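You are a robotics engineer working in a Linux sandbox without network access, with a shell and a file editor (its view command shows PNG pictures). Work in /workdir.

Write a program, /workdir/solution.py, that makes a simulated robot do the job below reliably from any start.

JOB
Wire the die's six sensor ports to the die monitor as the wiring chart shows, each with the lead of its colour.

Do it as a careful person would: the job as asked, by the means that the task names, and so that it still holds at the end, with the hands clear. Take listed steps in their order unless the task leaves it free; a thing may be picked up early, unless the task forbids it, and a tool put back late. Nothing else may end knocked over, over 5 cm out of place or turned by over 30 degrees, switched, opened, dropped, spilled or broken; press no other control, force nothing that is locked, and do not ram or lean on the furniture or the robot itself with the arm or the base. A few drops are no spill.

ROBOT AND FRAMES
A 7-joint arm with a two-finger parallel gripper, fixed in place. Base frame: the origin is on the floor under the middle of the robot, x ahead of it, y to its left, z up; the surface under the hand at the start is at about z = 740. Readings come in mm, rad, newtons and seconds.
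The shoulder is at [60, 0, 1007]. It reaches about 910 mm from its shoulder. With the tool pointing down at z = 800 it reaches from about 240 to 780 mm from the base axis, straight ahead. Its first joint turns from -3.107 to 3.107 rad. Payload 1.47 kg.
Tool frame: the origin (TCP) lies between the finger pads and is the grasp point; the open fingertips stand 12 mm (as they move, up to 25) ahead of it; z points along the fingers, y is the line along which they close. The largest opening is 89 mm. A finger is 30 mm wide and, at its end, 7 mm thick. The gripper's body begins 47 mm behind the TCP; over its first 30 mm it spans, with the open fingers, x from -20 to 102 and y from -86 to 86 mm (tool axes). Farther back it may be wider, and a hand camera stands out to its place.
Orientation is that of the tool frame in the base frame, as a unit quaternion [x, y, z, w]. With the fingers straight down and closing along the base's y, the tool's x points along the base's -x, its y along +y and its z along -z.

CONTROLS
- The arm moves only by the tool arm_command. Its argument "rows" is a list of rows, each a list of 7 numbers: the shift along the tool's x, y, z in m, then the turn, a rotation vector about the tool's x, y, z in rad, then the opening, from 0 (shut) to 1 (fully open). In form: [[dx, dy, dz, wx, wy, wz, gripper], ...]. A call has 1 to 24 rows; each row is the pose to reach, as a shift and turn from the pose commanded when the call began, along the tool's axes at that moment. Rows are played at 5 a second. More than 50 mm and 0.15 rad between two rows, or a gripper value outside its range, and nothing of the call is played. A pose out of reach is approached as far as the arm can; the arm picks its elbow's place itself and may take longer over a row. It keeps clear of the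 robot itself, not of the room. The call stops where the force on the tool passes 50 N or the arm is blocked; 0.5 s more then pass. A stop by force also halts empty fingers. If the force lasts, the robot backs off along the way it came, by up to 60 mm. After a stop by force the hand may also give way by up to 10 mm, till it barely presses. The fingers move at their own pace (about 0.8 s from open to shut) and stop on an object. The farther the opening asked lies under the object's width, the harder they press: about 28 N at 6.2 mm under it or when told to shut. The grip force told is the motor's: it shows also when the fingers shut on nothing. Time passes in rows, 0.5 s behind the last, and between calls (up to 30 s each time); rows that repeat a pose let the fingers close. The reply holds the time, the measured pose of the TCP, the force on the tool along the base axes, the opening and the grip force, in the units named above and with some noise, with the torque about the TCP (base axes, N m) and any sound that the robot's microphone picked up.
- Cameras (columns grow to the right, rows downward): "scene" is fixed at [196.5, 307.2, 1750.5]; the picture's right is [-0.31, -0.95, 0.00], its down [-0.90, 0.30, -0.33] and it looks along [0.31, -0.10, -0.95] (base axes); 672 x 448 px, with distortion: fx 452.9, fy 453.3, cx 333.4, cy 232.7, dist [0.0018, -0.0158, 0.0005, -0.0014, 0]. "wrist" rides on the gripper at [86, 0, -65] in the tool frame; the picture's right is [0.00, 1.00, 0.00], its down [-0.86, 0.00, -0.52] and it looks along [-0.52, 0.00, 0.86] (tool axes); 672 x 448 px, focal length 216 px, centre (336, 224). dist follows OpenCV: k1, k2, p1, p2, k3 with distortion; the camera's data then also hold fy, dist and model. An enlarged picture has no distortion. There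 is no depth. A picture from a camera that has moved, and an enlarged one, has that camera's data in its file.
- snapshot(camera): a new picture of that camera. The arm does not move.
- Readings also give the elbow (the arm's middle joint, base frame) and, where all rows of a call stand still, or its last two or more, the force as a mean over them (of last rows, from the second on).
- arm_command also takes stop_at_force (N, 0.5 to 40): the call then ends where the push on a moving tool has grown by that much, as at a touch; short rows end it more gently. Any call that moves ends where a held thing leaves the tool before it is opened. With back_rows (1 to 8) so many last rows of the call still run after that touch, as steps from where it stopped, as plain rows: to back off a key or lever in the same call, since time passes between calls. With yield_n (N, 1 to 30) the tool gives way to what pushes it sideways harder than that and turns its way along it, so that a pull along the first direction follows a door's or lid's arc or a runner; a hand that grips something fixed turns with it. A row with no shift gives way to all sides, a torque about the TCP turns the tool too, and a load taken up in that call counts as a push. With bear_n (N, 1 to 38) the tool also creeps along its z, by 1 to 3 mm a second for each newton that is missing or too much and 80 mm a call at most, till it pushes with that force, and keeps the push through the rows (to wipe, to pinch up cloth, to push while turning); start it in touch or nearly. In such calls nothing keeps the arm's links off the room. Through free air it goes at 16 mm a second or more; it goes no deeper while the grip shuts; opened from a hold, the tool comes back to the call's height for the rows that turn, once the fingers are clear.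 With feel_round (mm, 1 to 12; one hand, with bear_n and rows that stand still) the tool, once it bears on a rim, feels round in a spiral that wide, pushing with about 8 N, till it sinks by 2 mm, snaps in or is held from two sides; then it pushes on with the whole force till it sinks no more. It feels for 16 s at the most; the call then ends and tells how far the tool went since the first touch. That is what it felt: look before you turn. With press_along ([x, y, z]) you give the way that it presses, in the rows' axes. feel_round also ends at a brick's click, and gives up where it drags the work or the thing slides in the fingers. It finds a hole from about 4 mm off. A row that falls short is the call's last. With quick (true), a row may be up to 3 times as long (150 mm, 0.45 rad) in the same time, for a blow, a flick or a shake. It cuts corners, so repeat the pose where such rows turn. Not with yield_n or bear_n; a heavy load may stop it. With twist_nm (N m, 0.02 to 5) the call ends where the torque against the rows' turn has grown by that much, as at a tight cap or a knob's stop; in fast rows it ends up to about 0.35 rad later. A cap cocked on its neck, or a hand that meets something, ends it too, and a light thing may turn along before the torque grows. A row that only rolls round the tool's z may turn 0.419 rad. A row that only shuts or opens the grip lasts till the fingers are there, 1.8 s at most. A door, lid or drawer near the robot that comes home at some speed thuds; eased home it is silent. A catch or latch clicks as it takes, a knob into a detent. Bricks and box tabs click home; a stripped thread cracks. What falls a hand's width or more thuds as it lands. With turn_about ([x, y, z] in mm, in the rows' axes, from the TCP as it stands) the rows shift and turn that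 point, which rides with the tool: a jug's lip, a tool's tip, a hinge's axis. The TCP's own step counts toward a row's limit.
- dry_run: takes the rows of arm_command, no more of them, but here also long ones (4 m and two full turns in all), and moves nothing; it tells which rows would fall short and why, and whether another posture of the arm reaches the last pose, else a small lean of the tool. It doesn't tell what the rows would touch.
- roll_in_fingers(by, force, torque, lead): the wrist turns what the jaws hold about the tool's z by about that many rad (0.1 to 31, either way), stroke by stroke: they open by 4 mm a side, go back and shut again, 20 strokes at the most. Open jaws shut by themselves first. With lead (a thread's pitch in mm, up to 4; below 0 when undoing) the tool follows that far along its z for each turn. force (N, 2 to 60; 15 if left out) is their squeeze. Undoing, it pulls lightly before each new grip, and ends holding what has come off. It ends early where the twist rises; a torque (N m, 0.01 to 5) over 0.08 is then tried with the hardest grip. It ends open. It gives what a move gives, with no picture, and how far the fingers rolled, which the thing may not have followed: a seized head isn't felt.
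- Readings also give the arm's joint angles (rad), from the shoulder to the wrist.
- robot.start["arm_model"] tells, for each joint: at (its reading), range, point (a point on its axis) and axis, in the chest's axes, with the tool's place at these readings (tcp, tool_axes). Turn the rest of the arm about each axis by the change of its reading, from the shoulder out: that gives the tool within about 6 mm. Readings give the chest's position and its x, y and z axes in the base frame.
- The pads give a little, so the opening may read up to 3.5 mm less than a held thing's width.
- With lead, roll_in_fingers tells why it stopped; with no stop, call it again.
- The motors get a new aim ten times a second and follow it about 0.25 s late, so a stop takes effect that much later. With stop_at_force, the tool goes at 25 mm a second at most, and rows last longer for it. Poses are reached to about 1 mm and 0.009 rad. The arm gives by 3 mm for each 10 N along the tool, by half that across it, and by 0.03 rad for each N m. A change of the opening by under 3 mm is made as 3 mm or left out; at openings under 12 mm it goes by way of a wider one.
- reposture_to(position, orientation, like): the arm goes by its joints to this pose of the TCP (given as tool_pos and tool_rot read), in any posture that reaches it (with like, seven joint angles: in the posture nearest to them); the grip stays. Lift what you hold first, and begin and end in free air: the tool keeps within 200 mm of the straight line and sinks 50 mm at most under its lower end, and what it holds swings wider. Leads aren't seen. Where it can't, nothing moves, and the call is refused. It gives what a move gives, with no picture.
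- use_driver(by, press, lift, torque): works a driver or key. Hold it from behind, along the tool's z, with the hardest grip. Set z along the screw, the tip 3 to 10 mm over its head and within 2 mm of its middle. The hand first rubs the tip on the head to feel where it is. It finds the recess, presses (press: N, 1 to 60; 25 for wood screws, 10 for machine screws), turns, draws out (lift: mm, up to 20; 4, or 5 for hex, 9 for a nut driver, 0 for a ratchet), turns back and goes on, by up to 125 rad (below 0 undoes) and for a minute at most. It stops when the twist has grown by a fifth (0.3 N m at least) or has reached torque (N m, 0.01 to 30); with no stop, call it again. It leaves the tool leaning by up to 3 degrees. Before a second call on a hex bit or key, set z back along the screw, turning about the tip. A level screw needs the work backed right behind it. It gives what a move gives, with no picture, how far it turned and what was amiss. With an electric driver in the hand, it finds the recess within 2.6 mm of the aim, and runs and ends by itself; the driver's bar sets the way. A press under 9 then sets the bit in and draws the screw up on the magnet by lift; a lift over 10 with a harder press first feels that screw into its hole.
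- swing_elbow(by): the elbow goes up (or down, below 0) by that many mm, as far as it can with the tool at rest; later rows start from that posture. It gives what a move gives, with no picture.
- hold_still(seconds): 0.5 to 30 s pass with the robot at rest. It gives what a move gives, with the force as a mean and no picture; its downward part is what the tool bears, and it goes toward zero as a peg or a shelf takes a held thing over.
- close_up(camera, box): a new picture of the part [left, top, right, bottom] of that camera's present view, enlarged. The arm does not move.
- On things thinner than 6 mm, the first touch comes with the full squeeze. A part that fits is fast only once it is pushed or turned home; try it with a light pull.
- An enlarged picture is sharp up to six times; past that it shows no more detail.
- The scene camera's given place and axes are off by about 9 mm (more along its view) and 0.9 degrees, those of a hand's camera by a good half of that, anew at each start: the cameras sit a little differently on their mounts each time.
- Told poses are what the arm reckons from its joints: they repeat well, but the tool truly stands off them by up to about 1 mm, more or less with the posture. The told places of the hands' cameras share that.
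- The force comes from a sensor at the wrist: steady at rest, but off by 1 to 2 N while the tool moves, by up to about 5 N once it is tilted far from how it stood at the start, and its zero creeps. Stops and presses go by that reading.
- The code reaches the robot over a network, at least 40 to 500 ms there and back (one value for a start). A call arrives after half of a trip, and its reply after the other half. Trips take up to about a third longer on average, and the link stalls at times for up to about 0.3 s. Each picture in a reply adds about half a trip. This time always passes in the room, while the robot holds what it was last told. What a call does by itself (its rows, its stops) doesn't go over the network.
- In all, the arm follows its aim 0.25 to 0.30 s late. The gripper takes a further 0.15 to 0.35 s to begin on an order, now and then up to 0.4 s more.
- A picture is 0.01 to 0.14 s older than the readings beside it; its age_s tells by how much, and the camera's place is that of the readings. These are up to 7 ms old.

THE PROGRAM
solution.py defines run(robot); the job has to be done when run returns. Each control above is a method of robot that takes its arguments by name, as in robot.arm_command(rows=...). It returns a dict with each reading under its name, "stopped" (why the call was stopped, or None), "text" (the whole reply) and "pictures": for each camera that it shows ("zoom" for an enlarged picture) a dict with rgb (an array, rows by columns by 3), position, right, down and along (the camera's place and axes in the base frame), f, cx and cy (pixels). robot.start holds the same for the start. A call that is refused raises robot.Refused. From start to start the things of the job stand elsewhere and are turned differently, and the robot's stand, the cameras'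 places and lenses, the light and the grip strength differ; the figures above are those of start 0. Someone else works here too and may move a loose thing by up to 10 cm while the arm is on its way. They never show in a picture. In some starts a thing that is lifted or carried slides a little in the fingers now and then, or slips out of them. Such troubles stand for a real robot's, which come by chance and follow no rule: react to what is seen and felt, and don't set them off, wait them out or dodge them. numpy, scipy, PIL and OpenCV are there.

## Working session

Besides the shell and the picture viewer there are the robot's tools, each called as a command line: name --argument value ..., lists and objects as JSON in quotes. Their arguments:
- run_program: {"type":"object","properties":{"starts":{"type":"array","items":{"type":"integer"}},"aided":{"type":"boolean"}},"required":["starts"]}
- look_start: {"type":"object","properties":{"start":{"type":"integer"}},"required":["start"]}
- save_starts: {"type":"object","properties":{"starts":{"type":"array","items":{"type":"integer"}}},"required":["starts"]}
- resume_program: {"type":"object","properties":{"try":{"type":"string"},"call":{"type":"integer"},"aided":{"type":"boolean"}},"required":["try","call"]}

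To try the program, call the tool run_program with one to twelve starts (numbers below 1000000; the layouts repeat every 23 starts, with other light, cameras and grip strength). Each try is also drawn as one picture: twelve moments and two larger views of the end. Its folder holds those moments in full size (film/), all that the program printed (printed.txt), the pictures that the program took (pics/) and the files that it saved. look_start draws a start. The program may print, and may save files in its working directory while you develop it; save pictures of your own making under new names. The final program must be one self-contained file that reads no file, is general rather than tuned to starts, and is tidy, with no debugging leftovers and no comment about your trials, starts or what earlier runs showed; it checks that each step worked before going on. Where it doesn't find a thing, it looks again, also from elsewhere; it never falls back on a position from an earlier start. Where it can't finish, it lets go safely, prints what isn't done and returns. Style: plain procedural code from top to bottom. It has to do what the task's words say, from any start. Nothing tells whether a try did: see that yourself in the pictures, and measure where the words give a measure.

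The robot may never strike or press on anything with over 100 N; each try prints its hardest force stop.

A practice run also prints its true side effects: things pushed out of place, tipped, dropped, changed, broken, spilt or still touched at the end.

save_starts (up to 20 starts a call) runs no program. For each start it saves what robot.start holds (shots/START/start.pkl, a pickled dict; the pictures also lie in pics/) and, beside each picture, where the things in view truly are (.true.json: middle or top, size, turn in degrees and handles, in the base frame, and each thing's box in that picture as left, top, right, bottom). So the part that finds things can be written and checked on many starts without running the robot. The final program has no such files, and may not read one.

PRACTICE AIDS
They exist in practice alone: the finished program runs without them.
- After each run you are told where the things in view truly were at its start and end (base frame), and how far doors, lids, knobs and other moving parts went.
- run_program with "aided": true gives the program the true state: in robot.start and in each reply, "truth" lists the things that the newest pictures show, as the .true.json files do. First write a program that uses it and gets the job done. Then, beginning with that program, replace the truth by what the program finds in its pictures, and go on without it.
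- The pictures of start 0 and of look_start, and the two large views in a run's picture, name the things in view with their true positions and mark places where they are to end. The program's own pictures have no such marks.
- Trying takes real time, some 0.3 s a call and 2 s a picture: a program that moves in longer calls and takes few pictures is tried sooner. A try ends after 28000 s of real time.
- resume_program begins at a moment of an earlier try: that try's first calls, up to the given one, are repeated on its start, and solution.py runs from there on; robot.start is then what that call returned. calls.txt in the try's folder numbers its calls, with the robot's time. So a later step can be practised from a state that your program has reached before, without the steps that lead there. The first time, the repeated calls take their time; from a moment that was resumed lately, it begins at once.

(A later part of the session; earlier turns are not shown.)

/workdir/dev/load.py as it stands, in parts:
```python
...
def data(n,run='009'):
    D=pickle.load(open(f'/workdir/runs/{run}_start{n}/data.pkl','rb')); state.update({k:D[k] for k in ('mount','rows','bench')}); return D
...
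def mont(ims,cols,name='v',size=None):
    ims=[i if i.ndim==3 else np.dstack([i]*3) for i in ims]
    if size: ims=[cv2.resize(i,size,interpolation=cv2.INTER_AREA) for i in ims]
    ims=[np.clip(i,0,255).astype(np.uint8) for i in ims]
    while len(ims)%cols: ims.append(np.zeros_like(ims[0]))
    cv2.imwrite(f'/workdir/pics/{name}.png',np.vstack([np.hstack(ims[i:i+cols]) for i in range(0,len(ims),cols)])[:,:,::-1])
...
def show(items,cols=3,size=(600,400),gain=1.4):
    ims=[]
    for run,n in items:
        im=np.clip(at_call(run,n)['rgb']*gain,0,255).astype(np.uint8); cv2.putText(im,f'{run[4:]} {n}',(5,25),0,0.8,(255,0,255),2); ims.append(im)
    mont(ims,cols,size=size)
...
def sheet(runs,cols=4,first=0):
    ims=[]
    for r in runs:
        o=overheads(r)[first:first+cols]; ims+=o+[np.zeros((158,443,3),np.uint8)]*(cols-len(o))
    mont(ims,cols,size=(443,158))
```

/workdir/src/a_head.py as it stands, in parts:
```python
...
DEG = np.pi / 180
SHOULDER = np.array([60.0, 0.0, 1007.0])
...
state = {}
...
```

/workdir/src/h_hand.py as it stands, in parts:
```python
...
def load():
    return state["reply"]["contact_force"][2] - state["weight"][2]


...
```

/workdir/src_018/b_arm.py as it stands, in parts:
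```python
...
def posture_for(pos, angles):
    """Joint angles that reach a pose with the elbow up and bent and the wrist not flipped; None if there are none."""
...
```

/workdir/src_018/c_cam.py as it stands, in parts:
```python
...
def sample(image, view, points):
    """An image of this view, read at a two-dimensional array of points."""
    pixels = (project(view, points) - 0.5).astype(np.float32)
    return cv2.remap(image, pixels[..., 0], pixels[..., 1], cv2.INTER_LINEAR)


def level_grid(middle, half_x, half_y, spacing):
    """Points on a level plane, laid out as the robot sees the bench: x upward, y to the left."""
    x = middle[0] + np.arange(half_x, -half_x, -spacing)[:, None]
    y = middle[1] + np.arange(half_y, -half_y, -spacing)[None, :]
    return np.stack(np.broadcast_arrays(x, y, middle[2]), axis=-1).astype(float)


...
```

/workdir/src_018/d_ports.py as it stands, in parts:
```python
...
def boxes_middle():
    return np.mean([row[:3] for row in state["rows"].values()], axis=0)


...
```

run_program --starts '[3,5,7,8,9,10]'

```text
start 3: the program ran to its end; ended at 940 s after 558 calls; force stops 0; side effects: none; picture: runs/021_start3/film.png
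truly, at the start (base frame, mm): yellow lead middle [483.0, 170.0, 743.0]; yellow plug middle [481.0, 441.0, 747.0], turned 0.0 degrees; yellow plug middle [485.0, -102.0, 747.0], turned -180.0 degrees; blue lead middle [369.0, 173.0, 743.0]; blue plug middle [375.0, 424.0, 747.0], turned 179.0 degrees; blue plug middle [364.0, -79.0, 747.0], turned -2.0 degrees; red lead middle [521.0, 270.0, 744.0]; red plug middle [496.0, 538.0, 747.0], turned 0.0 degrees; red plug middle [559.0, 3.0, 747.0], turned -174.0 degrees; green lead middle [451.0, 161.0, 743.0]; green plug middle [450.0, 412.0, 747.0], turned 0.0 degrees; green plug middle [453.0, -91.0, 747.0], turned -179.0 degrees; white lead middle [532.0, 203.0, 743.0]; white plug middle [537.0, 453.0, 747.0], turned -169.0 degrees; white plug middle [523.0, -48.0, 747.0], turned -2.0 degrees; orange lead middle [412.0, 180.0, 743.0]
truly, at the end (base frame, mm): yellow lead middle [743.0, 200.0, 884.0]; yellow plug middle [659.0, 296.0, 810.0], turned 57.0 degrees; yellow plug middle [656.0, 132.0, 808.0], turned 136.0 degrees; blue lead middle [731.0, 257.0, 878.0]; blue plug middle [684.0, 402.0, 809.0], turned 72.0 degrees; blue plug middle [659.0, 96.0, 808.0], turned -176.0 degrees; red lead middle [594.0, 186.0, 771.0]; red plug middle [470.0, -14.0, 747.0], turned -39.0 degrees; red plug middle [642.0, 182.0, 779.0], turned -118.0 degrees; green lead middle [710.0, 184.0, 879.0]; green plug middle [676.0, 367.0, 809.0], turned 25.0 degrees; green plug middle [661.0, 25.0, 808.0], turned 103.0 degrees; white lead middle [671.0, 160.0, 834.0]; white plug middle [651.0, 262.0, 809.0], turned 59.0 degrees; white plug middle [662.0, -11.0, 808.0], turned -167.0 degrees; orange lead middle [711.0, 131.0, 875.0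]
aborted
plugged 10 bad 5 real 670

start 5: the program ran to its end; ended at 190 s after 131 calls; force stops 0; side effects: none; picture: runs/021_start5/film.png
truly, at the start (base frame, mm): yellow lead middle [387.0, 222.0, 743.0]; yellow plug middle [337.0, 489.0, 747.0], turned 9.0 degrees; yellow plug middle [440.0, -43.0, 747.0], turned -170.0 degrees; blue lead middle [358.0, 48.0, 744.0]; blue plug middle [300.0, 293.0, 748.0], turned 15.0 degrees; blue plug middle [395.0, -201.0, 747.0], turned -171.0 degrees; red lead middle [524.0, 113.0, 743.0]; red plug middle [515.0, 384.0, 747.0], turned 2.0 degrees; red plug middle [531.0, -159.0, 747.0], turned -178.0 degrees; green lead middle [427.0, 126.0, 744.0]; green plug middle [401.0, 365.0, 747.0], turned -147.0 degrees; green plug middle [417.0, -123.0, 747.0], turned 4.0 degrees; white lead middle [493.0, 217.0, 743.0]; white plug middle [499.0, 468.0, 747.0], turned -2.0 degrees; white plug middle [488.0, -35.0, 747.0], turned 179.0 degrees; orange lead middle [332.0, 134.0, 743.0]
truly, at the end (base frame, mm): yellow lead middle [390.0, 223.0, 743.0]; yellow plug middle [337.0, 489.0, 748.0], turned 11.0 degrees; yellow plug middle [440.0, -44.0, 748.0], turned -170.0 degrees; blue lead middle [400.0, 33.0, 746.0]; blue plug middle [362.0, 262.0, 750.0], turned 40.0 degrees; blue plug middle [394.0, -215.0, 748.0], turned -168.0 degrees; red lead middle [524.0, 113.0, 743.0]; red plug middle [515.0, 384.0, 747.0], turned 2.0 degrees; red plug middle [531.0, -159.0, 747.0], turned -178.0 degrees; green lead middle [430.0, 125.0, 744.0]; green plug middle [402.0, 367.0, 748.0], turned -150.0 degrees; green plug middle [417.0, -125.0, 748.0], turned 4.0 degrees; white lead middle [493.0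, 217.0, 743.0]; white plug middle [499.0, 468.0, 747.0], turned -2.0 degrees; white plug middle [488.0, -35.0, 747.0], turned 179.0 degrees; orange lead middle [505.0, 76.0, 795.0]
aborted
plugged 1 bad 5 real 106

start 7: the program ran to its end; ended at 579 s after 286 calls; force stops 0; side effects: none; picture: runs/021_start7/film.png
truly, at the start (base frame, mm): yellow lead middle [378.0, 126.0, 743.0]; yellow plug middle [385.0, 397.0, 747.0], turned -1.0 degrees; yellow plug middle [372.0, -146.0, 747.0], turned 179.0 degrees; blue lead middle [370.0, 284.0, 744.0]; blue plug middle [356.0, 535.0, 747.0], turned 2.0 degrees; blue plug middle [424.0, 40.0, 747.0], turned -156.0 degrees; red lead middle [475.0, 313.0, 744.0]; red plug middle [515.0, 582.0, 747.0], turned -12.0 degrees; red plug middle [462.0, 44.0, 747.0], turned -168.0 degrees; green lead middle [346.0, 176.0, 743.0]; green plug middle [310.0, 425.0, 747.0], turned -167.0 degrees; green plug middle [362.0, -75.0, 747.0], turned 2.0 degrees; white lead middle [466.0, 256.0, 743.0]; white plug middle [431.0, 503.0, 747.0], turned -173.0 degrees; white plug middle [502.0, 9.0, 747.0], turned 0.0 degrees; orange lead middle [304.0, 229.0, 743.0]
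truly, at the end (base frame, mm): yellow lead middle [514.0, 116.0, 782.0]; yellow plug middle [432.0, 333.0, 748.0], turned 177.0 degrees; yellow plug middle [516.0, -42.0, 761.0], turned -138.0 degrees; blue lead middle [506.0, 238.0, 809.0]; blue plug middle [533.0, 406.0, 808.0], turned 41.0 degrees; blue plug middle [438.0, 14.0, 748.0], turned 166.0 degrees; red lead middle [481.0, 312.0, 744.0]; red plug middle [515.0, 582.0, 748.0], turned -11.0 degrees; red plug middle [463.0, 41.0, 747.0], turned 178.0 degrees; green lead middle [591.0, 188.0, 881.0]; green plug middle [534.0, 369.0, 809.0], turned 20.0 degrees; green plug middle [572.0, 23.0, 808.0], turned 107.0 degrees; white lead middle [466.0, 255.0, 743.0]; white plug middle [431.0, 504.0, 748.0], turned 7.0 degrees; white plug middle [506.0, 8.0, 748.0], turned -178.0 degrees; orange lead middle [600.0, 143.0, 871.0]
aborted
plugged 5 bad 5 real 353

start 8: the program ran to its end; ended at 887 s after 468 calls; force stops 0; side effects: none; picture: runs/021_start8/film.png
truly, at the start (base frame, mm): yellow lead middle [486.0, 180.0, 743.0]; yellow plug middle [486.0, 452.0, 747.0], turned 0.0 degrees; yellow plug middle [486.0, -92.0, 747.0], turned -180.0 degrees; blue lead middle [365.0, 168.0, 743.0]; blue plug middle [367.0, 420.0, 747.0], turned 180.0 degrees; blue plug middle [364.0, -84.0, 747.0], turned -1.0 degrees; red lead middle [570.0, 152.0, 743.0]; red plug middle [578.0, 424.0, 747.0], turned -2.0 degrees; red plug middle [559.0, -119.0, 747.0], turned 178.0 degrees; green lead middle [450.0, 169.0, 743.0]; green plug middle [449.0, 420.0, 747.0], turned 0.0 degrees; green plug middle [450.0, -83.0, 747.0], turned -179.0 degrees; white lead middle [550.0, 301.0,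 743.0]; white plug middle [562.0, 553.0, 747.0], turned -3.0 degrees; white plug middle [538.0, 50.0, 747.0], turned 178.0 degrees; orange lead middle [420.0, 222.0, 743.0]
truly, at the end (base frame, mm): yellow lead middle [620.0, 106.0, 799.0]; yellow plug middle [660.0, 300.0, 809.0], turned -8.0 degrees; yellow plug middle [536.0, -137.0, 748.0], turned 166.0 degrees; blue lead middle [704.0, 267.0, 887.0]; blue plug middle [645.0, 408.0, 808.0], turned 92.0 degrees; blue plug middle [665.0, 95.0, 808.0], turned -174.0 degrees; red lead middle [570.0, 152.0, 743.0]; red plug middle [578.0, 424.0, 748.0], turned -1.0 degrees; red plug middle [559.0, -120.0, 748.0], turned 177.0 degrees; green lead middle [692.0, 206.0, 882.0]; green plug middle [650.0, 371.0, 809.0], turned 88.0 degrees; green plug middle [648.0, 25.0, 808.0], turned 178.0 degrees; white lead middle [643.0, 174.0, 860.0]; white plug middle [639.0, -9.0, 809.0], turned 33.0 degrees; white plug middle [667.0, 265.0, 808.0], turned -167.0 degrees; orange lead middle [690.0, 136.0, 869.0]
aborted
plugged 9 bad 5 real 509

start 9: the program ran to its end; ended at 998 s after 528 calls; force stops 0; side effects: none; picture: runs/021_start9/film.png
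truly, at the start (base frame, mm): yellow lead middle [637.0, 33.0, 743.0]; yellow plug middle [622.0, 304.0, 747.0], turned 3.0 degrees; yellow plug middle [651.0, -239.0, 747.0], turned -177.0 degrees; blue lead middle [408.0, 188.0, 743.0]; blue plug middle [416.0, 439.0, 747.0], turned 178.0 degrees; blue plug middle [400.0, -64.0, 747.0], turned -2.0 degrees; red lead middle [596.0, 208.0, 745.0]; red plug middle [551.0, 469.0, 747.0], turned -5.0 degrees; red plug middle [617.0, -55.0, 747.0], turned 172.0 degrees; green lead middle [468.0, 101.0, 744.0]; green plug middle [494.0, 340.0, 747.0], turned 17.0 degrees; green plug middle [421.0, -139.0, 747.0], turned -171.0 degrees; white lead middle [584.0, 126.0, 743.0]; white plug middle [591.0, 377.0, 747.0], turned -173.0 degrees; white plug middle [585.0, -125.0, 747.0], turned 0.0 degrees; orange lead middle [460.0, 73.0, 743.0]
truly, at the end (base frame, mm): yellow lead middle [660.0, 126.0, 811.0]; yellow plug middle [685.0, 76.0, 809.0], turned 2.0 degrees; yellow plug middle [700.0, 249.0, 808.0], turned -165.0 degrees; blue lead middle [749.0, 210.0, 883.0]; blue plug middle [701.0, 357.0, 808.0], turned 83.0 degrees; blue plug middle [690.0, 40.0, 809.0], turned 178.0 degrees; red lead middle [652.0, 78.0, 801.0]; red plug middle [692.0, 4.0, 808.0], turned 176.0 degrees; red plug middle [623.0, 109.0, 752.0], turned -14.0 degrees; green lead middle [709.0, 146.0, 906.0]; green plug middle [695.0, -31.0, 808.0], turned 33.0 degrees; green plug middle [701.0, 321.0, 808.0], turned 143.0 degrees; white lead middle [698.0, 68.0, 821.0]; white plug middle [700.0, 213.0, 808.0], turned 11.0 degrees; white plug middle [698.0, -68.0, 808.0], turned 163.0 degrees; orange lead middle [752.0, 87.0, 835.0]
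plugged 11 bad 0 real 799

start 10: the program ran to its end; ended at 921 s after 513 calls; force stops 0; side effects: none; picture: runs/021_start10/film.png
truly, at the start (base frame, mm): yellow lead middle [489.0, 328.0, 743.0]; yellow plug middle [508.0, 599.0, 747.0], turned -4.0 degrees; yellow plug middle [469.0, 57.0, 747.0], turned 176.0 degrees; blue lead middle [432.0, 339.0, 743.0]; blue plug middle [433.0, 591.0, 747.0], turned 180.0 degrees; blue plug middle [431.0, 87.0, 747.0], turned 0.0 degrees; red lead middle [562.0, 209.0, 743.0]; red plug middle [558.0, 481.0, 747.0], turned 1.0 degrees; red plug middle [564.0, -63.0, 747.0], turned -179.0 degrees; green lead middle [451.0, 208.0, 743.0]; green plug middle [458.0, 459.0, 747.0], turned -2.0 degrees; green plug middle [443.0, -44.0, 747.0], turned 179.0 degrees; white lead middle [506.0, 227.0, 743.0]; white plug middle [505.0, 478.0, 747.0], turned 0.0 degrees; white plug middle [508.0, -25.0, 747.0], turned -179.0 degrees; orange lead middle [394.0, 219.0, 743.0]
truly, at the end (base frame, mm): yellow lead middle [724.0, 285.0, 875.0]; yellow plug middle [655.0, 349.0, 808.0], turned 46.0 degrees; yellow plug middle [624.0, 169.0, 809.0], turned -161.0 degrees; blue lead middle [709.0, 294.0, 870.0]; blue plug middle [683.0, 453.0, 808.0], turned 69.0 degrees; blue plug middle [625.0, 133.0, 809.0], turned -163.0 degrees; red lead middle [713.0, 162.0, 884.0]; red plug middle [636.0, 279.0, 809.0], turned 24.0 degrees; red plug middle [626.0, 97.0, 808.0], turned 149.0 degrees; green lead middle [695.0, 242.0, 858.0]; green plug middle [674.0, 418.0, 809.0], turned 69.0 degrees; green plug middle [628.0, 61.0, 808.0], turned -173.0 degrees; white lead middle [700.0, 175.0, 878.0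]; white plug middle [646.0, 313.0, 809.0], turned 72.0 degrees; white plug middle [628.0, 25.0, 809.0], turned -177.0 degrees; orange lead middle [691.0, 177.0, 860.0]
plugged 12 bad 0 real 564
```

```bash
cd /workdir; cat > dev/lg.py <<'E'
import sys,re
def lg(run,full=False,lo=0,hi=99999):
    out=[]
    for l in open(f'/workdir/runs/{run}/log.txt'):
        l=re.sub(r'scene\([^)]*\)| sco=[0-9.]+|in row \d+: ','',l.rstrip()); l=re.sub(r'\((\'|")\{\'colour.*','',l); l=re.sub(r' +',' ',l).replace('[ ','[').replace(' ]',']')
        l=l.replace('the force on the tool changed by as much as','force')
        n=int(l.split()[0]); w=l.split()[2]
        if not lo<=n<=hi: continue
        if w in ('calibrate','read_chart','survey_bench'): continue
        if w in ('track_row','survey_ports','sweep') and not full: continue
        if w in('carry_to','take','plug_in','see_held','lay') and '-> True' in l and not full: continue
        if w=='look_closely' and 'None' not in l and not full: continue
        l=re.sub(r'^(\d+) \d+s ',r'\1 ',l); l=re.sub(r'push_home \(.*?\) -> ','push ',l).replace('choose () -> ','')
        if not full:
            if w=='push_home' and 'True' in l and l.count('@')<=2: out[-1]+=' OK'; continue
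            if w=='choose':
                l=re.sub(r'\.\d*','',l); l=re.sub(r' 74\d\]',']',l).replace('(<','').replace('>,','').replace(')','').replace('monitor','mon')
                if out and out[-1].endswith('OK') and len(out[-1])<150: out[-1]+=' | '+l; continue
            if w=='glide': l=re.sub(r'^(\d+) glide \((\[.*?\]).*?-> False \(["\'](.*?) heard.*',r'\1 glide \2 \3',l)
        out.append(l[:220])
    return out
if __name__=='__main__':
    a=sys.argv[1:]
    for r in a[0].split(','): print('==',r); print('\n'.join(lg(r,len(a)>1 and a[1]=='f',*map(int,a[2:]))))
E
python3 dev/lg.py 021_start3,021_start5,021_start7,021_start8,021_start9,021_start10
```

```text
== 021_start3
38 orange [413 443] 90 mon OK | 79 orange [422 -52] -128 die OK | 118 green [448 409] 90 mon OK | 158 green [464 14] -135 die OK | 195 blue [365 -73] -90 die OK
231 blue [396 381] 150 mon OK | 270 white [523 -44] -90 die OK | 308 white [551 382] 97 mon
378 push True 0.1@[0.8 2.2 -0.2]/9N 0.0@[3. 2.2 -0.3]/10N 0.0@[-2.4 1.8 -0.4]/9N 0.2@[1.9 -0.5 -1.1]/9N 0.2@[-1.1 4.7 -0.5]/10N 3.0@[-1.3 -0.1 -4.3]/10N 5.2@[-2.9 0.3 -9.5]/16N seen [-1.9 0.3 -9.1] tilt 25.2
386 yellow [481 433] 90 mon OK | 425 yellow [473 -106] -128 die OK | 463 red [503 520] 120 None
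473 glide [386.4 -231. 814.1] pos [422. -6.6 809.6] F [2.2, 1.9, 1.5] w 14.9 stop the force on the tool changed by as much
473 carry_to ([386.4 -231. 814.1], 0.94, 0.44) -> False
478 lay ([381.8 -237.3 747.6], [-0.59 -0.81 0.]) -> False
483 red [434 13] -135 None
493 glide [371.3 -230.9 814.1] pos [432. -17.9 803.5] F [2.0, 1.7, 0.6] w 14.9 stop the force on the tool changed by as much a
493 carry_to ([371.3 -230.9 814.1], 0.96, 0.44) -> False
498 lay ([366.8 -237.3 747.6], [-0.57 -0.82 0.]) -> False
503 red [454 3] -128 None
513 glide [371.2 -230.9 814.1] pos [444.5 -28.1 803.9] F [1.8, 1.7, 0.5] w 14.9 stop the force on the tool changed by as much a
513 carry_to ([371.2 -230.9 814.1], 0.97, 0.44) -> False
518 lay ([366.8 -237.3 747.6], [-0.57 -0.82 0.]) -> False
523 red [458 -10] -128 None
533 glide [371.2 -230.9 814.1] pos [452.4 -31.9 803.6] F [2.0, 1.8, 0.2] w 14.9 stop the force on the tool changed by as much a
533 carry_to ([371.2 -230.9 814.1], 0.96, 0.44) -> False
538 lay ([366.8 -237.3 747.6], [-0.57 -0.82 0.]) -> False
543 red [465 -9] -128 None
553 glide [371.2 -230.9 814.1] pos [457.5 -35. 803.4] F [1.9, 1.5, 0.1] w 14.9 stop the force on the tool changed by as much a
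553 carry_to ([371.2 -230.9 814.1], 0.97, 0.44) -> False
558 lay ([366.8 -237.3 747.6], [-0.57 -0.82 0.]) -> False
== 021_start5
38 orange [335 -131] -90 die OK | 75 orange [353 286] 127 mon
81 glide [359.8 279.2 764.9] pos [359.9 279. 784.1] F [-0.1, -0.3, 0.2] w 23.0 stop the force on the tool changed by as much a
83 take (<orange [353. 286.6 747.4] 127>) -> False pos [360.2 278.3 874.9] F [-0.2, 0.0, -0.1] w 27.3 stop heard None
88 orange [354 286] 127 mon
94 glide [360.4 279.3 764.9] pos [360.7 279.2 784.1] F [0.3, -0.3, 0.6] w 23.0 stop the force on the tool changed by as much a
96 take (<orange [354. 286.6 747.4] 127>) -> False pos [360.6 279.5 874.8] F [-0.3, 0.1, -0.2] w 27.3 stop heard None
101 orange [355 285] 127 mon
107 glide [360.5 279.9 764.9] pos [361. 280.1 783.9] F [0.3, -0.5, 0.8] w 23.0 stop the force on the tool changed by as much a
109 take (<orange [355. 285.6 747.4] 127>) -> False pos [359.7 279.7 874.8] F [0.1, -0.2, -0.3] w 27.3 stop heard None
114 orange [356 287] 127 mon
120 glide [362.3 280.6 764.9] pos [363.4 280.3 784.] F [0.3, -0.1, 1.6] w 22.2 stop the force on the tool changed by as much a
122 take (<orange [356. 287.6 747.4] 127>) -> False pos [362.3 280.7 875.1] F [0.6, 0.0, -0.2] w 26.5 stop heard None
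127 green [269 528] -90 die
131 look_closely (<green [269.3 528.4 747.4] -90>) -> (None, )
131 take (<green [269.3 528.4 747.4] -90>) -> False pos [268.9 536.1 873.7] F [0.2, -0.4, 0.1] w 22.2 stop heard None
== 021_start7
38 orange [298 492] 90 mon OK | 76 orange [292 -11] -143 die OK | 113 green [313 420] 105 mon OK | 152 green [368 -10] -120 die OK | 188 blue [353 524] 97 mon OK
226 blue [440 15] -105 die
232 glide [440.9 25.8 765.3] pos [441. 26.1 782.7] F [-0.5, 0.4, 0.5] w 22.5 stop the force on the tool changed by as much a
234 take (<blue [440.4 15.6 747.8] -105>) -> False pos [440.3 26.3 874.6] F [-0.4, 0.2, -0.5] w 26.5 stop heard None
239 blue [440 14] -105 die
245 glide [440.9 25.8 765.3] pos [440.4 25.5 782.4] F [-0.6, 0.6, 0.5] w 23.1 stop the force on the tool changed by as much a
247 take (<blue [440.4 14.6 747.8] -105>) -> False pos [440.4 25.3 874.8] F [-0.3, 0.4, -0.3] w 27.3 stop heard None
252 blue [440 17] -105 die
258 glide [440.9 25.9 765.3] pos [441.1 26.4 782.8] F [-0.8, 0.7, 1.0] w 23.1 stop the force on the tool changed by as much a
260 take (<blue [440.4 17.5 747.8] -105>) -> False pos [440.7 26.5 874.9] F [-0.3, 0.4, 0.0] w 27.3 stop heard None
265 blue [438 15] -105 die
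271 glide [440.7 25.5 765.3] pos [440.6 24.8 782.6] F [-0.5, 0.2, 0.8] w 22.9 stop the force on the tool changed by as much a
273 take (<blue [438.5 15.1 747.8] -105>) -> False pos [440.8 26.1 875.2] F [-0.2, 0.8, -0.1] w 26.9 stop heard None
278 blue [440 15] -105 die
284 glide [441.1 25.5 765.3] pos [440.9 25.1 782.6] F [-0.4, 0.6, 0.8] w 23.1 stop the force on the tool changed by as much a
286 take (<blue [440.4 15.6 747.8] -105>) -> False pos [441.8 25. 875.1] F [-0.2, 0.4, -0.1] w 27.3 stop heard None
== 021_start8
38 orange [427 487] 90 mon OK | 78 orange [417 -40] -128 die OK | 115 green [448 -76] -90 die OK | 151 green [469 390] 135 mon OK | 191 blue [362 -75] -90 die OK
227 blue [384 382] 150 mon OK | 266 white [557 547] 90 None
286 white [538 111] -75 mon OK | 332 white [434 584] 135 die OK | 369 yellow [503 445] 82 mon OK | 408 yellow [533 -128] -113 None
414 glide [537.8 -121.1 764.2] pos [537.9 -121. 782.2] F [-0.2, -0.8, 0.7] w 22.9 stop the force on the tool changed by as much a
416 take (<yellow [533.3 -128. 746.7] -113>) -> False pos [537.7 -120.9 873.9] F [-0.1, -0.7, 0.0] w 26.8 stop heard None
421 yellow [533 -128] -113 None
427 glide [537.7 -121.2 764.2] pos [538.3 -121.2 782.8] F [0.0, -0.5, 0.6] w 23.2 stop the force on the tool changed by as much a
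429 take (<yellow [533.3 -128. 746.7] -113>) -> False pos [537.6 -121.1 874.1] F [-0.5, -0.8, -0.2] w 27.2 stop heard None
434 yellow [533 -128] -113 None
440 glide [537.8 -121.6 764.2] pos [537.5 -121.2 782.3] F [-0.5, -0.3, 0.0] w 22.3 stop the force on the tool changed by as much a
442 take (<yellow [533.3 -128. 746.7] -113>) -> False pos [537.7 -121.3 873.3] F [-0.3, -0.9, -0.6] w 26.5 stop heard None
447 yellow [533 -128] -113 None
453 glide [537.9 -121.3 764.2] pos [538.1 -121. 782.3] F [0.1, -0.7, -0.3] w 22.3 stop the force on the tool changed by as much a
455 take (<yellow [533.3 -128. 746.7] -113>) -> False pos [537.9 -121. 874.3] F [-0.2, -0.6, 0.3] w 26.5 stop heard None
460 yellow [534 -130] -105 die
466 glide [537.4 -122. 764.2] pos [537.9 -121.4 782.2] F [-0.2, -0.2, 0.2] w 22.3 stop the force on the tool changed by as much a
468 take (<yellow [534.4 -130.6 746.7] -105>) -> False pos [536.7 -121.7 873.6] F [-0.3, -0.5, 0.2] w 26.5 stop heard None
== 021_start9
38 orange [447 334] 90 mon OK | 76 orange [497 -123] -113 die OK | 115 blue [403 -58] -90 die OK | 153 blue [448 370] 135 mon OK | 192 green [564 -92] -158 None
212 white [595 373] 90 mon OK | 249 white [585 -168] -90 die OK | 286 green [485 -225] -135 None
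307 green [400 536] 127 mon OK | 346 green [602 84] -75 die OK | 386 yellow [650 -235] -90 None
406 yellow [615 199] 82 die OK | 443 yellow [444 -273] -120 mon OK | 481 red [555 440] 105 die OK | 518 None
523 None
528 None
== 021_start10
38 orange [388 483] 90 mon OK | 77 orange [394 14] -128 die OK | 115 green [443 -38] -90 die OK | 151 green [454 423] 120 mon OK | 190 blue [440 96] -90 die OK
226 blue [450 476] 127 mon OK | 267 white [508 -20] -90 die OK | 304 white [545 402] 97 mon OK | 343 yellow [470 65] -90 die OK | 379 yellow [503 567] 105 mon OK
418 red [557 475] 90 mon OK | 458 red [555 -144] -98 None
478 red [390 -30] -128 die
490 REFUSED reposture_to [534.4 81.8 890.6] it found no way there; nothing moved OK
```

```bash
cd /workdir && python3 -c "
exec(open('dev/load.py').read())
show([('021_start5',79),('021_start7',230),('021_start8',412),('021_start3',462),('021_start3',482),('021_start9',517)],3,(560,373))
"
```

```text
(no output)
```

View /workdir/pics/v.png

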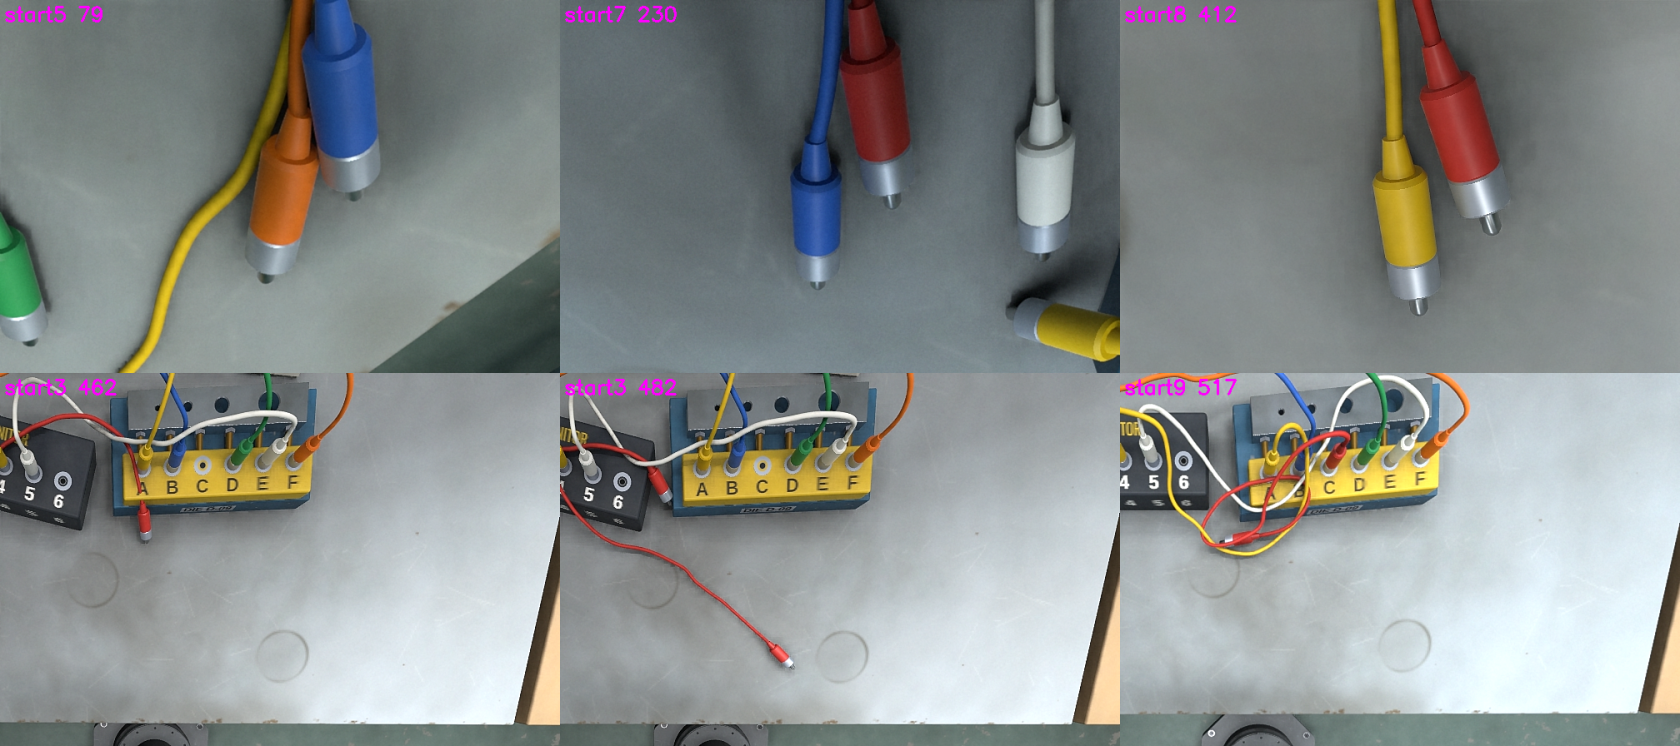

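```bash
cd /workdir && python3 -c "
exec(open('dev/load.py').read())
sheet(['021_start3','021_start8','021_start9','021_start10'],4,1)
"
```

```text
(no output)
```

View /workdir/pics/v.png

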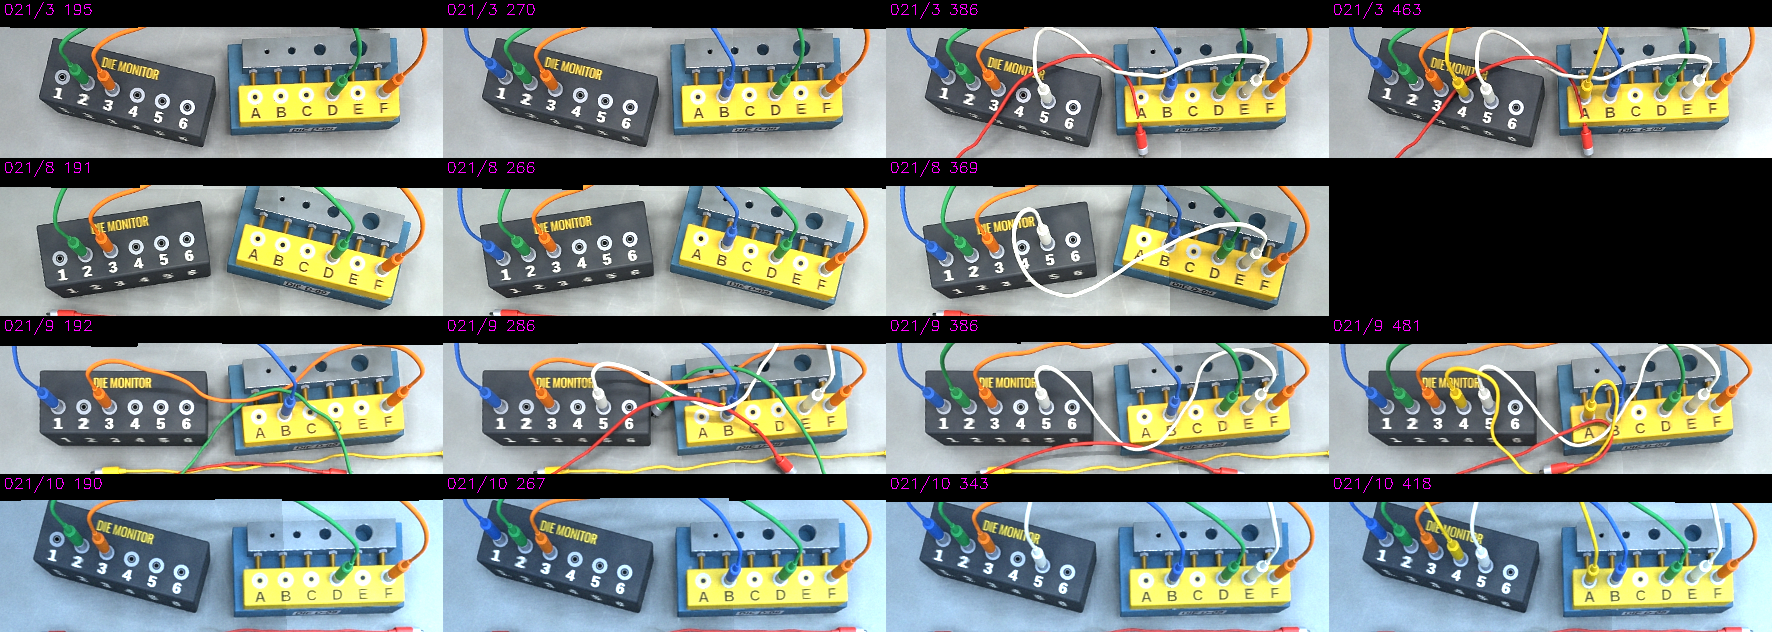

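```bash
cd /workdir && python3 -c "
exec(open('dev/load.py').read())
print(state['model']['range'].T)
for z in (1200,1290):
  for tw,tilt in ((0,10),(0,-25),(90,-25),(130,-25),(130,-45),(90,-45),(170,-25),(170,-50)):
    ok=[]
    for r in range(150,700,50):
        pos=SHOULDER*[1,1,0]+[r,0,z]
        j=posture_for(pos,np.array([tw*DEG,tilt*DEG,0]))
        ok.append('%d'%r if j is not None else '-')
    print(z,tw,tilt,' '.join(ok))
"; grep -h survey_bench runs/021_start*/log.txt | awk '$1<45' | cut -c1-100
```

```text
[[-3.05 -2.02 -3.05 -0.05 -3.05 -1.66 -3.05]
 [ 3.05  2.06  3.05  3.16  3.05  3.11  3.05]]
1200 0 10 150 200 250 300 350 400 450 500 550 600 -
1200 0 -25 150 200 250 300 350 400 - - - - -
1200 90 -25 150 200 250 300 350 400 450 500 550 - -
1200 130 -25 150 200 250 300 350 400 450 500 550 600 -
1200 130 -45 150 200 250 300 350 400 450 500 550 600 650
1200 90 -45 150 200 250 300 350 400 450 500 550 - -
1200 170 -25 150 200 250 300 350 400 450 500 550 600 650
1200 170 -50 150 200 250 300 350 400 450 500 550 600 650
1290 0 10 150 200 250 300 350 400 450 500 - - -
1290 0 -25 150 200 250 300 - - - - - - -
1290 90 -25 150 200 250 300 350 400 450 - - - -
1290 130 -25 150 200 250 300 350 400 450 500 550 - -
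1290 130 -45 150 200 250 300 350 400 450 500 550 600 650
1290 90 -45 150 200 250 300 350 400 450 500 - - -
1290 170 -25 150 200 250 300 350 400 450 500 550 600 -
1290 170 -50 150 200 250 300 350 400 450 500 550 600 650
30 39s survey_bench ()  -> scene(r2/1 o2/1 y2/1 g2/3 b2/1 w2/1) 
38 50s survey_bench (0)  -> scene(r2/1 o2/1 y2/1 g2/1 b2/1 w2/1) 
30 39s survey_bench ()  -> scene(r2/1 o2/1 y2/1 g2/2 b2/1 w2/2) 
38 48s survey_bench (0)  -> scene(r2/1 o2/1 y2/1 g2/1 b2/1 w2/2) 
30 40s survey_bench ()  -> scene(r2/1 o2/2 y2/2 g2/3 b2/2 w2/1) 
38 50s survey_bench (0)  -> scene(r2/1 o2/2 y2/2 g2/4 b2/1 w2/1) 
30 51s survey_bench ()  -> scene(r2/1 o2/1 y2/2 g2/3 b2/1 w2/2) 
38 65s survey_bench (0)  -> scene(r2/1 o2/1 y2/2 g2/1 b2/1 w2/2) 
30 45s survey_bench ()  -> scene(r2/1 o2/1 y2/1 g2/3 b2/1 w2/1) 
38 57s survey_bench (0)  -> scene(r2/1 o2/1 y2/1 g2/1 b2/1 w2/1) 
30 40s survey_bench ()  -> scene(r2/1 o2/2 y2/3 g2/4 b2/1 w2/4) 
38 50s survey_bench (0)  -> scene(r2/1 o2/2 y2/3 g2/2 b2/1 w2/2) 
```

```bash
cd /workdir && cat >> dev/load.py <<'E'
def topview(n,sp=2.0,hx=300,hy=600,z=3):
    D=data(n,'012' if n<12 else '009'); m=boxes_middle()
    g=level_grid([m[0]-130,m[1],state['bench']+z],hx,hy,sp); top=np.zeros(g.shape,np.uint8)
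    vs=D['over'] if 'over' in D else D['views']
    for v in vs:
        sh=sample(np.full(v['rgb'].shape[:2],255,np.uint8),v,g)==255; top[sh]=sample(v['rgb'],v,g)[sh]
    return D,g,top
E
python3 -c "
exec(open('dev/load.py').read())
D=data(13); print(D.keys(), [ (k,len(D[k])) for k in D if isinstance(D[k],list)])
D=data(3,'012'); print([ (k,len(D[k])) for k in D if isinstance(D[k],list)])
"; cat dev/collect2.py | head -30
```

```text
dict_keys(['mount', 'rows', 'bench', 'chart', 'over', 'truth', 'near']) [('chart', 2), ('over', 2), ('truth', 16), ('near', 5)]
[('views', 7), ('chart', 1), ('over', 2), ('truth', 16)]
def run(robot):
    np.set_printoptions(precision=2, suppress=True, linewidth=200)
    _begin(robot)
    T=[t for t in _things(robot.start)]
    global calibrate
    D={}; c0=calibrate
    def calibrate(v):
        D['views']=v; D['miss']=c0(v); return D['miss']
    ok=survey_ports()
    D.update({k:state[k] for k in ('mount','rows','bench','camera')})
    print(ok,len(D['views']),round(D['miss'],2))
    mid=np.mean([r[:3] for r in state['rows'].values()],axis=0)
    D['chart']=[]
    print(swing_to(*viewing_pose(mid+[-130,0,260],0,40*DEG)))
    D['chart'].append(picture_of([mid+[200,300,260],mid+[200,-300,260],mid+[60,0,-50]]))
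    D['over']=[]
    for dy in (0,):
        print(swing_to(*viewing_pose(mid+[-230,dy,370],0,-10*DEG)))
        for y in (-270,270):
            c=np.array([mid[0]-150,mid[1]+y,740]); v=picture_of([c+[220,290,0],c-[220,290,0]]); D['over'].append(v)
    D['truth']=T
    _dump('data',D)
```

```bash
cd /workdir && python3 -c "
exec(open('dev/load.py').read())
ims=[]
for n in (0,1,4,5,6,7,11,14,17,18,19,22):
    D,g,top=topview(n,2.0,270,590)
    top=np.clip(top*(140/np.median(top[top>0])),0,255).astype(np.uint8); cv2.putText(top,str(n),(5,22),0,0.8,(255,0,255),2); ims.append(top)
mont(ims,3)
"
```

```text
Traceback (most recent call last):
  File "<string>", line 5, in <module>
    D,g,top=topview(n,2.0,270,590)
            ~~~~~~~^^^^^^^^^^^^^^^
  File "<string>", line 62, in topview
  File "<string>", line 8, in data
FileNotFoundError: [Errno 2] No such file or directory: '/workdir/runs/012_start1/data.pkl'
```

View /workdir/pics/v.png

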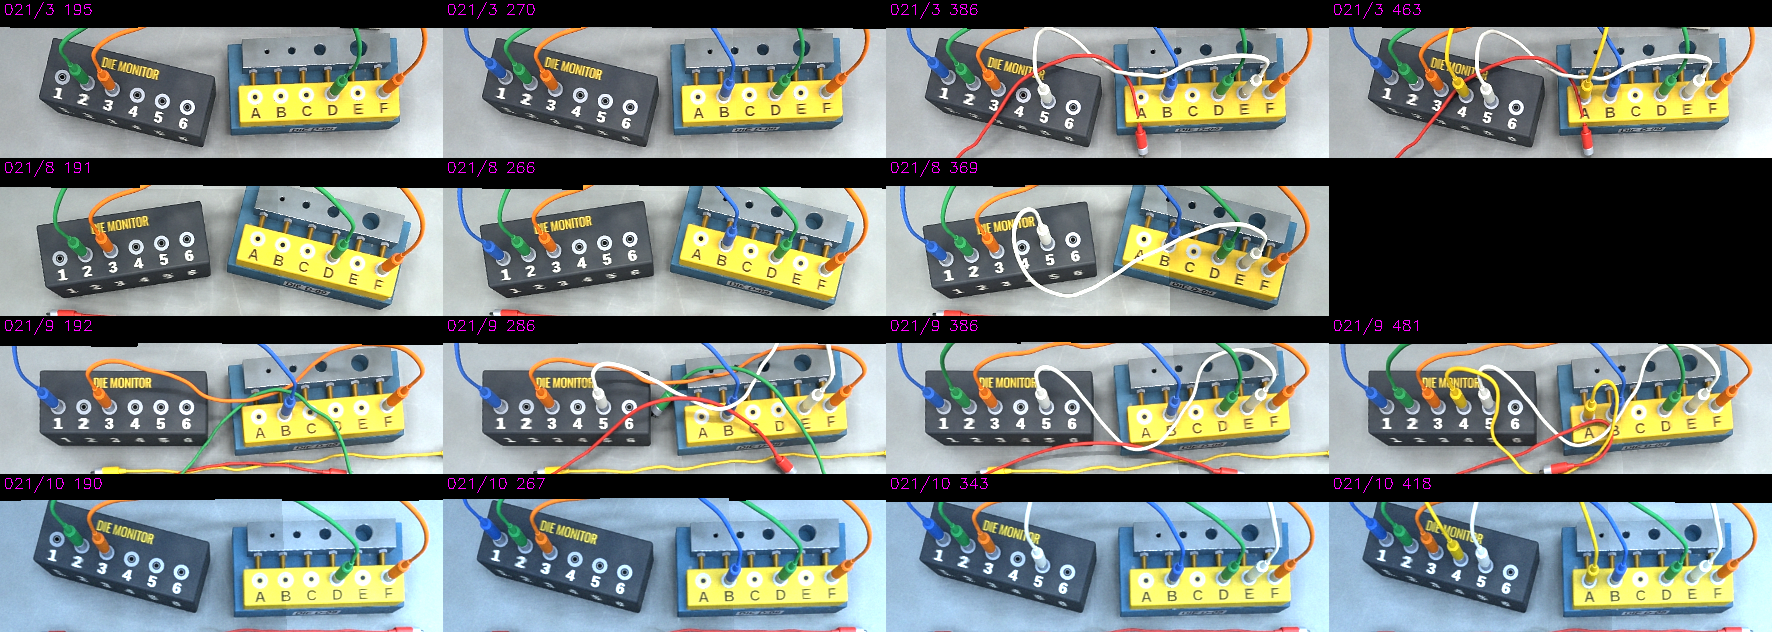

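```bash
cd /workdir && ls runs/*/data.pkl | tr '\n' ' ' | sed 's/runs\///g; s/\/data.pkl//g'; sed -i "s/D=data(n,'012' if n<12 else '009')/D=data(n,'013' if n in (1,7) else '012' if n<12 else '009')/" dev/load.py && python3 -c "
exec(open('dev/load.py').read())
ims=[]
for n in (0,1,4,5,6,7,11,14,17,18,19,22):
    D,g,top=topview(n,2.0,270,590)
    top=np.clip(top*(140/np.median(top[top>0])),0,255).astype(np.uint8); cv2.putText(top,str(n),(5,22),0,0.8,(255,0,255),2); ims.append(top)
mont(ims,3); print('ok')
"
```

```text
009_start0 009_start11 009_start13 009_start14 009_start15 009_start16 009_start17 009_start18 009_start19 009_start21 009_start22 009_start29 012_start0 012_start10 012_start11 012_start2 012_start3 012_start4 012_start5 012_start6 012_start7 012_start8 012_start9 Traceback (most recent call last):
  File "<string>", line 5, in <module>
    D,g,top=topview(n,2.0,270,590)
            ~~~~~~~^^^^^^^^^^^^^^^
  File "<string>", line 62, in topview
  File "<string>", line 8, in data
FileNotFoundError: [Errno 2] No such file or directory: '/workdir/runs/013_start1/data.pkl'
```

```bash
cd /workdir && sed -i "s/'013' if n in (1,7) else //" dev/load.py && python3 -c "
exec(open('dev/load.py').read())
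ims=[]
for n in (0,21,4,5,6,7,11,14,17,18,19,22):
    D,g,top=topview(n,2.0,270,590)
    top=np.clip(top*(140/np.median(top[top>0])),0,255).astype(np.uint8); cv2.putText(top,str(n),(5,22),0,0.8,(255,0,255),2); ims.append(top)
mont(ims,3); print('ok')
"
```

```text
Traceback (most recent call last):
  File "<string>", line 5, in <module>
    D,g,top=topview(n,2.0,270,590)
            ~~~~~~~^^^^^^^^^^^^^^^
  File "<string>", line 66, in topview
TypeError: tuple indices must be integers or slices, not str
```

View /workdir/pics/v.png

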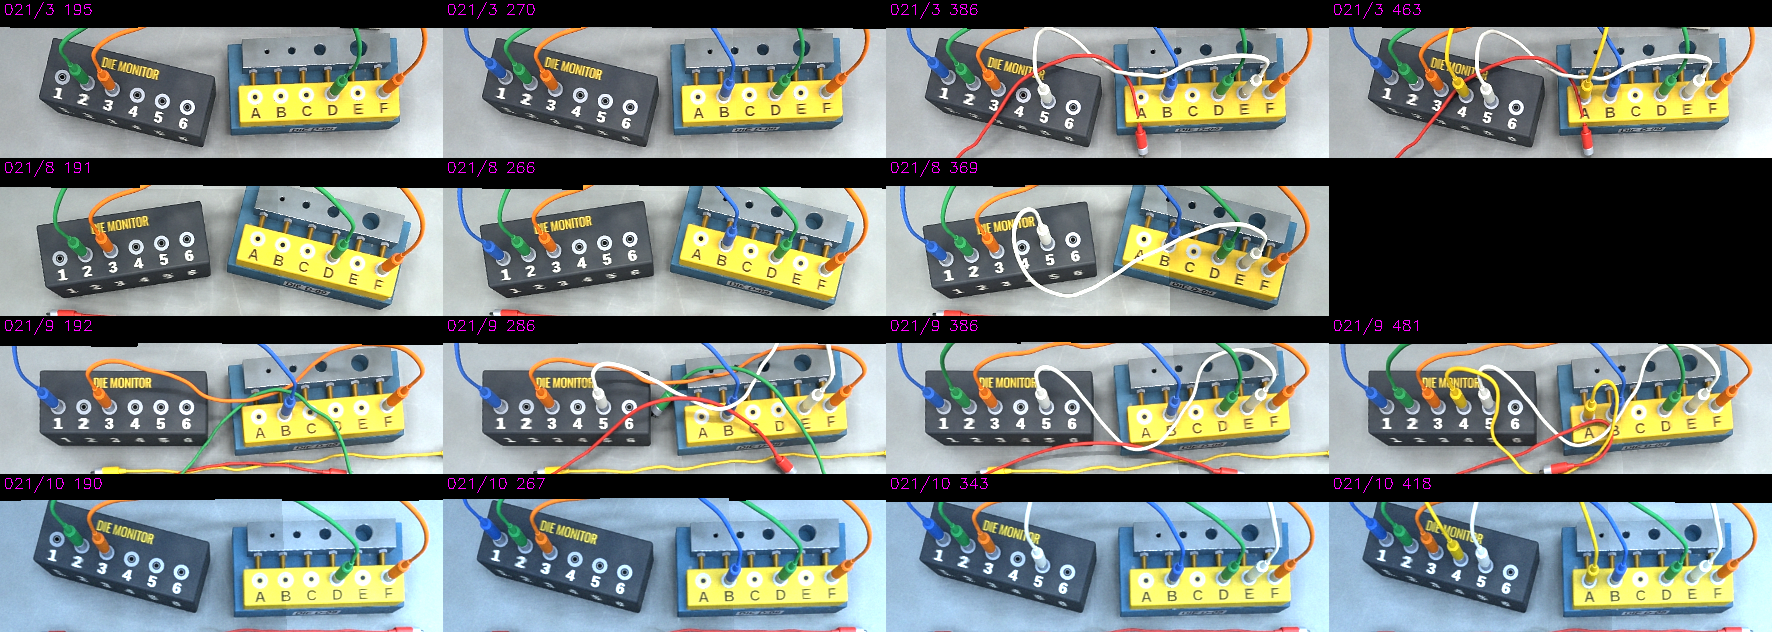

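```bash
cd /workdir && sed -i "s/    vs=D\['over'\] if 'over' in D else D\['views'\]/    vs=D['over']=[v if isinstance(v,dict) else [w for w in v if isinstance(w,dict) and 'rgb' in w][0] for v in D['over']]/" dev/load.py && python3 -c "
exec(open('dev/load.py').read())
ims=[]
for n in (0,21,4,5,6,7,11,14,17,18,19,22):
    D,g,top=topview(n,2.0,270,590)
    top=np.clip(top*(140/np.median(top[top>0])),0,255).astype(np.uint8); cv2.putText(top,str(n),(5,22),0,0.8,(255,0,255),2); ims.append(top)
mont(ims,3); print('ok')
"
```

```text
ok
```

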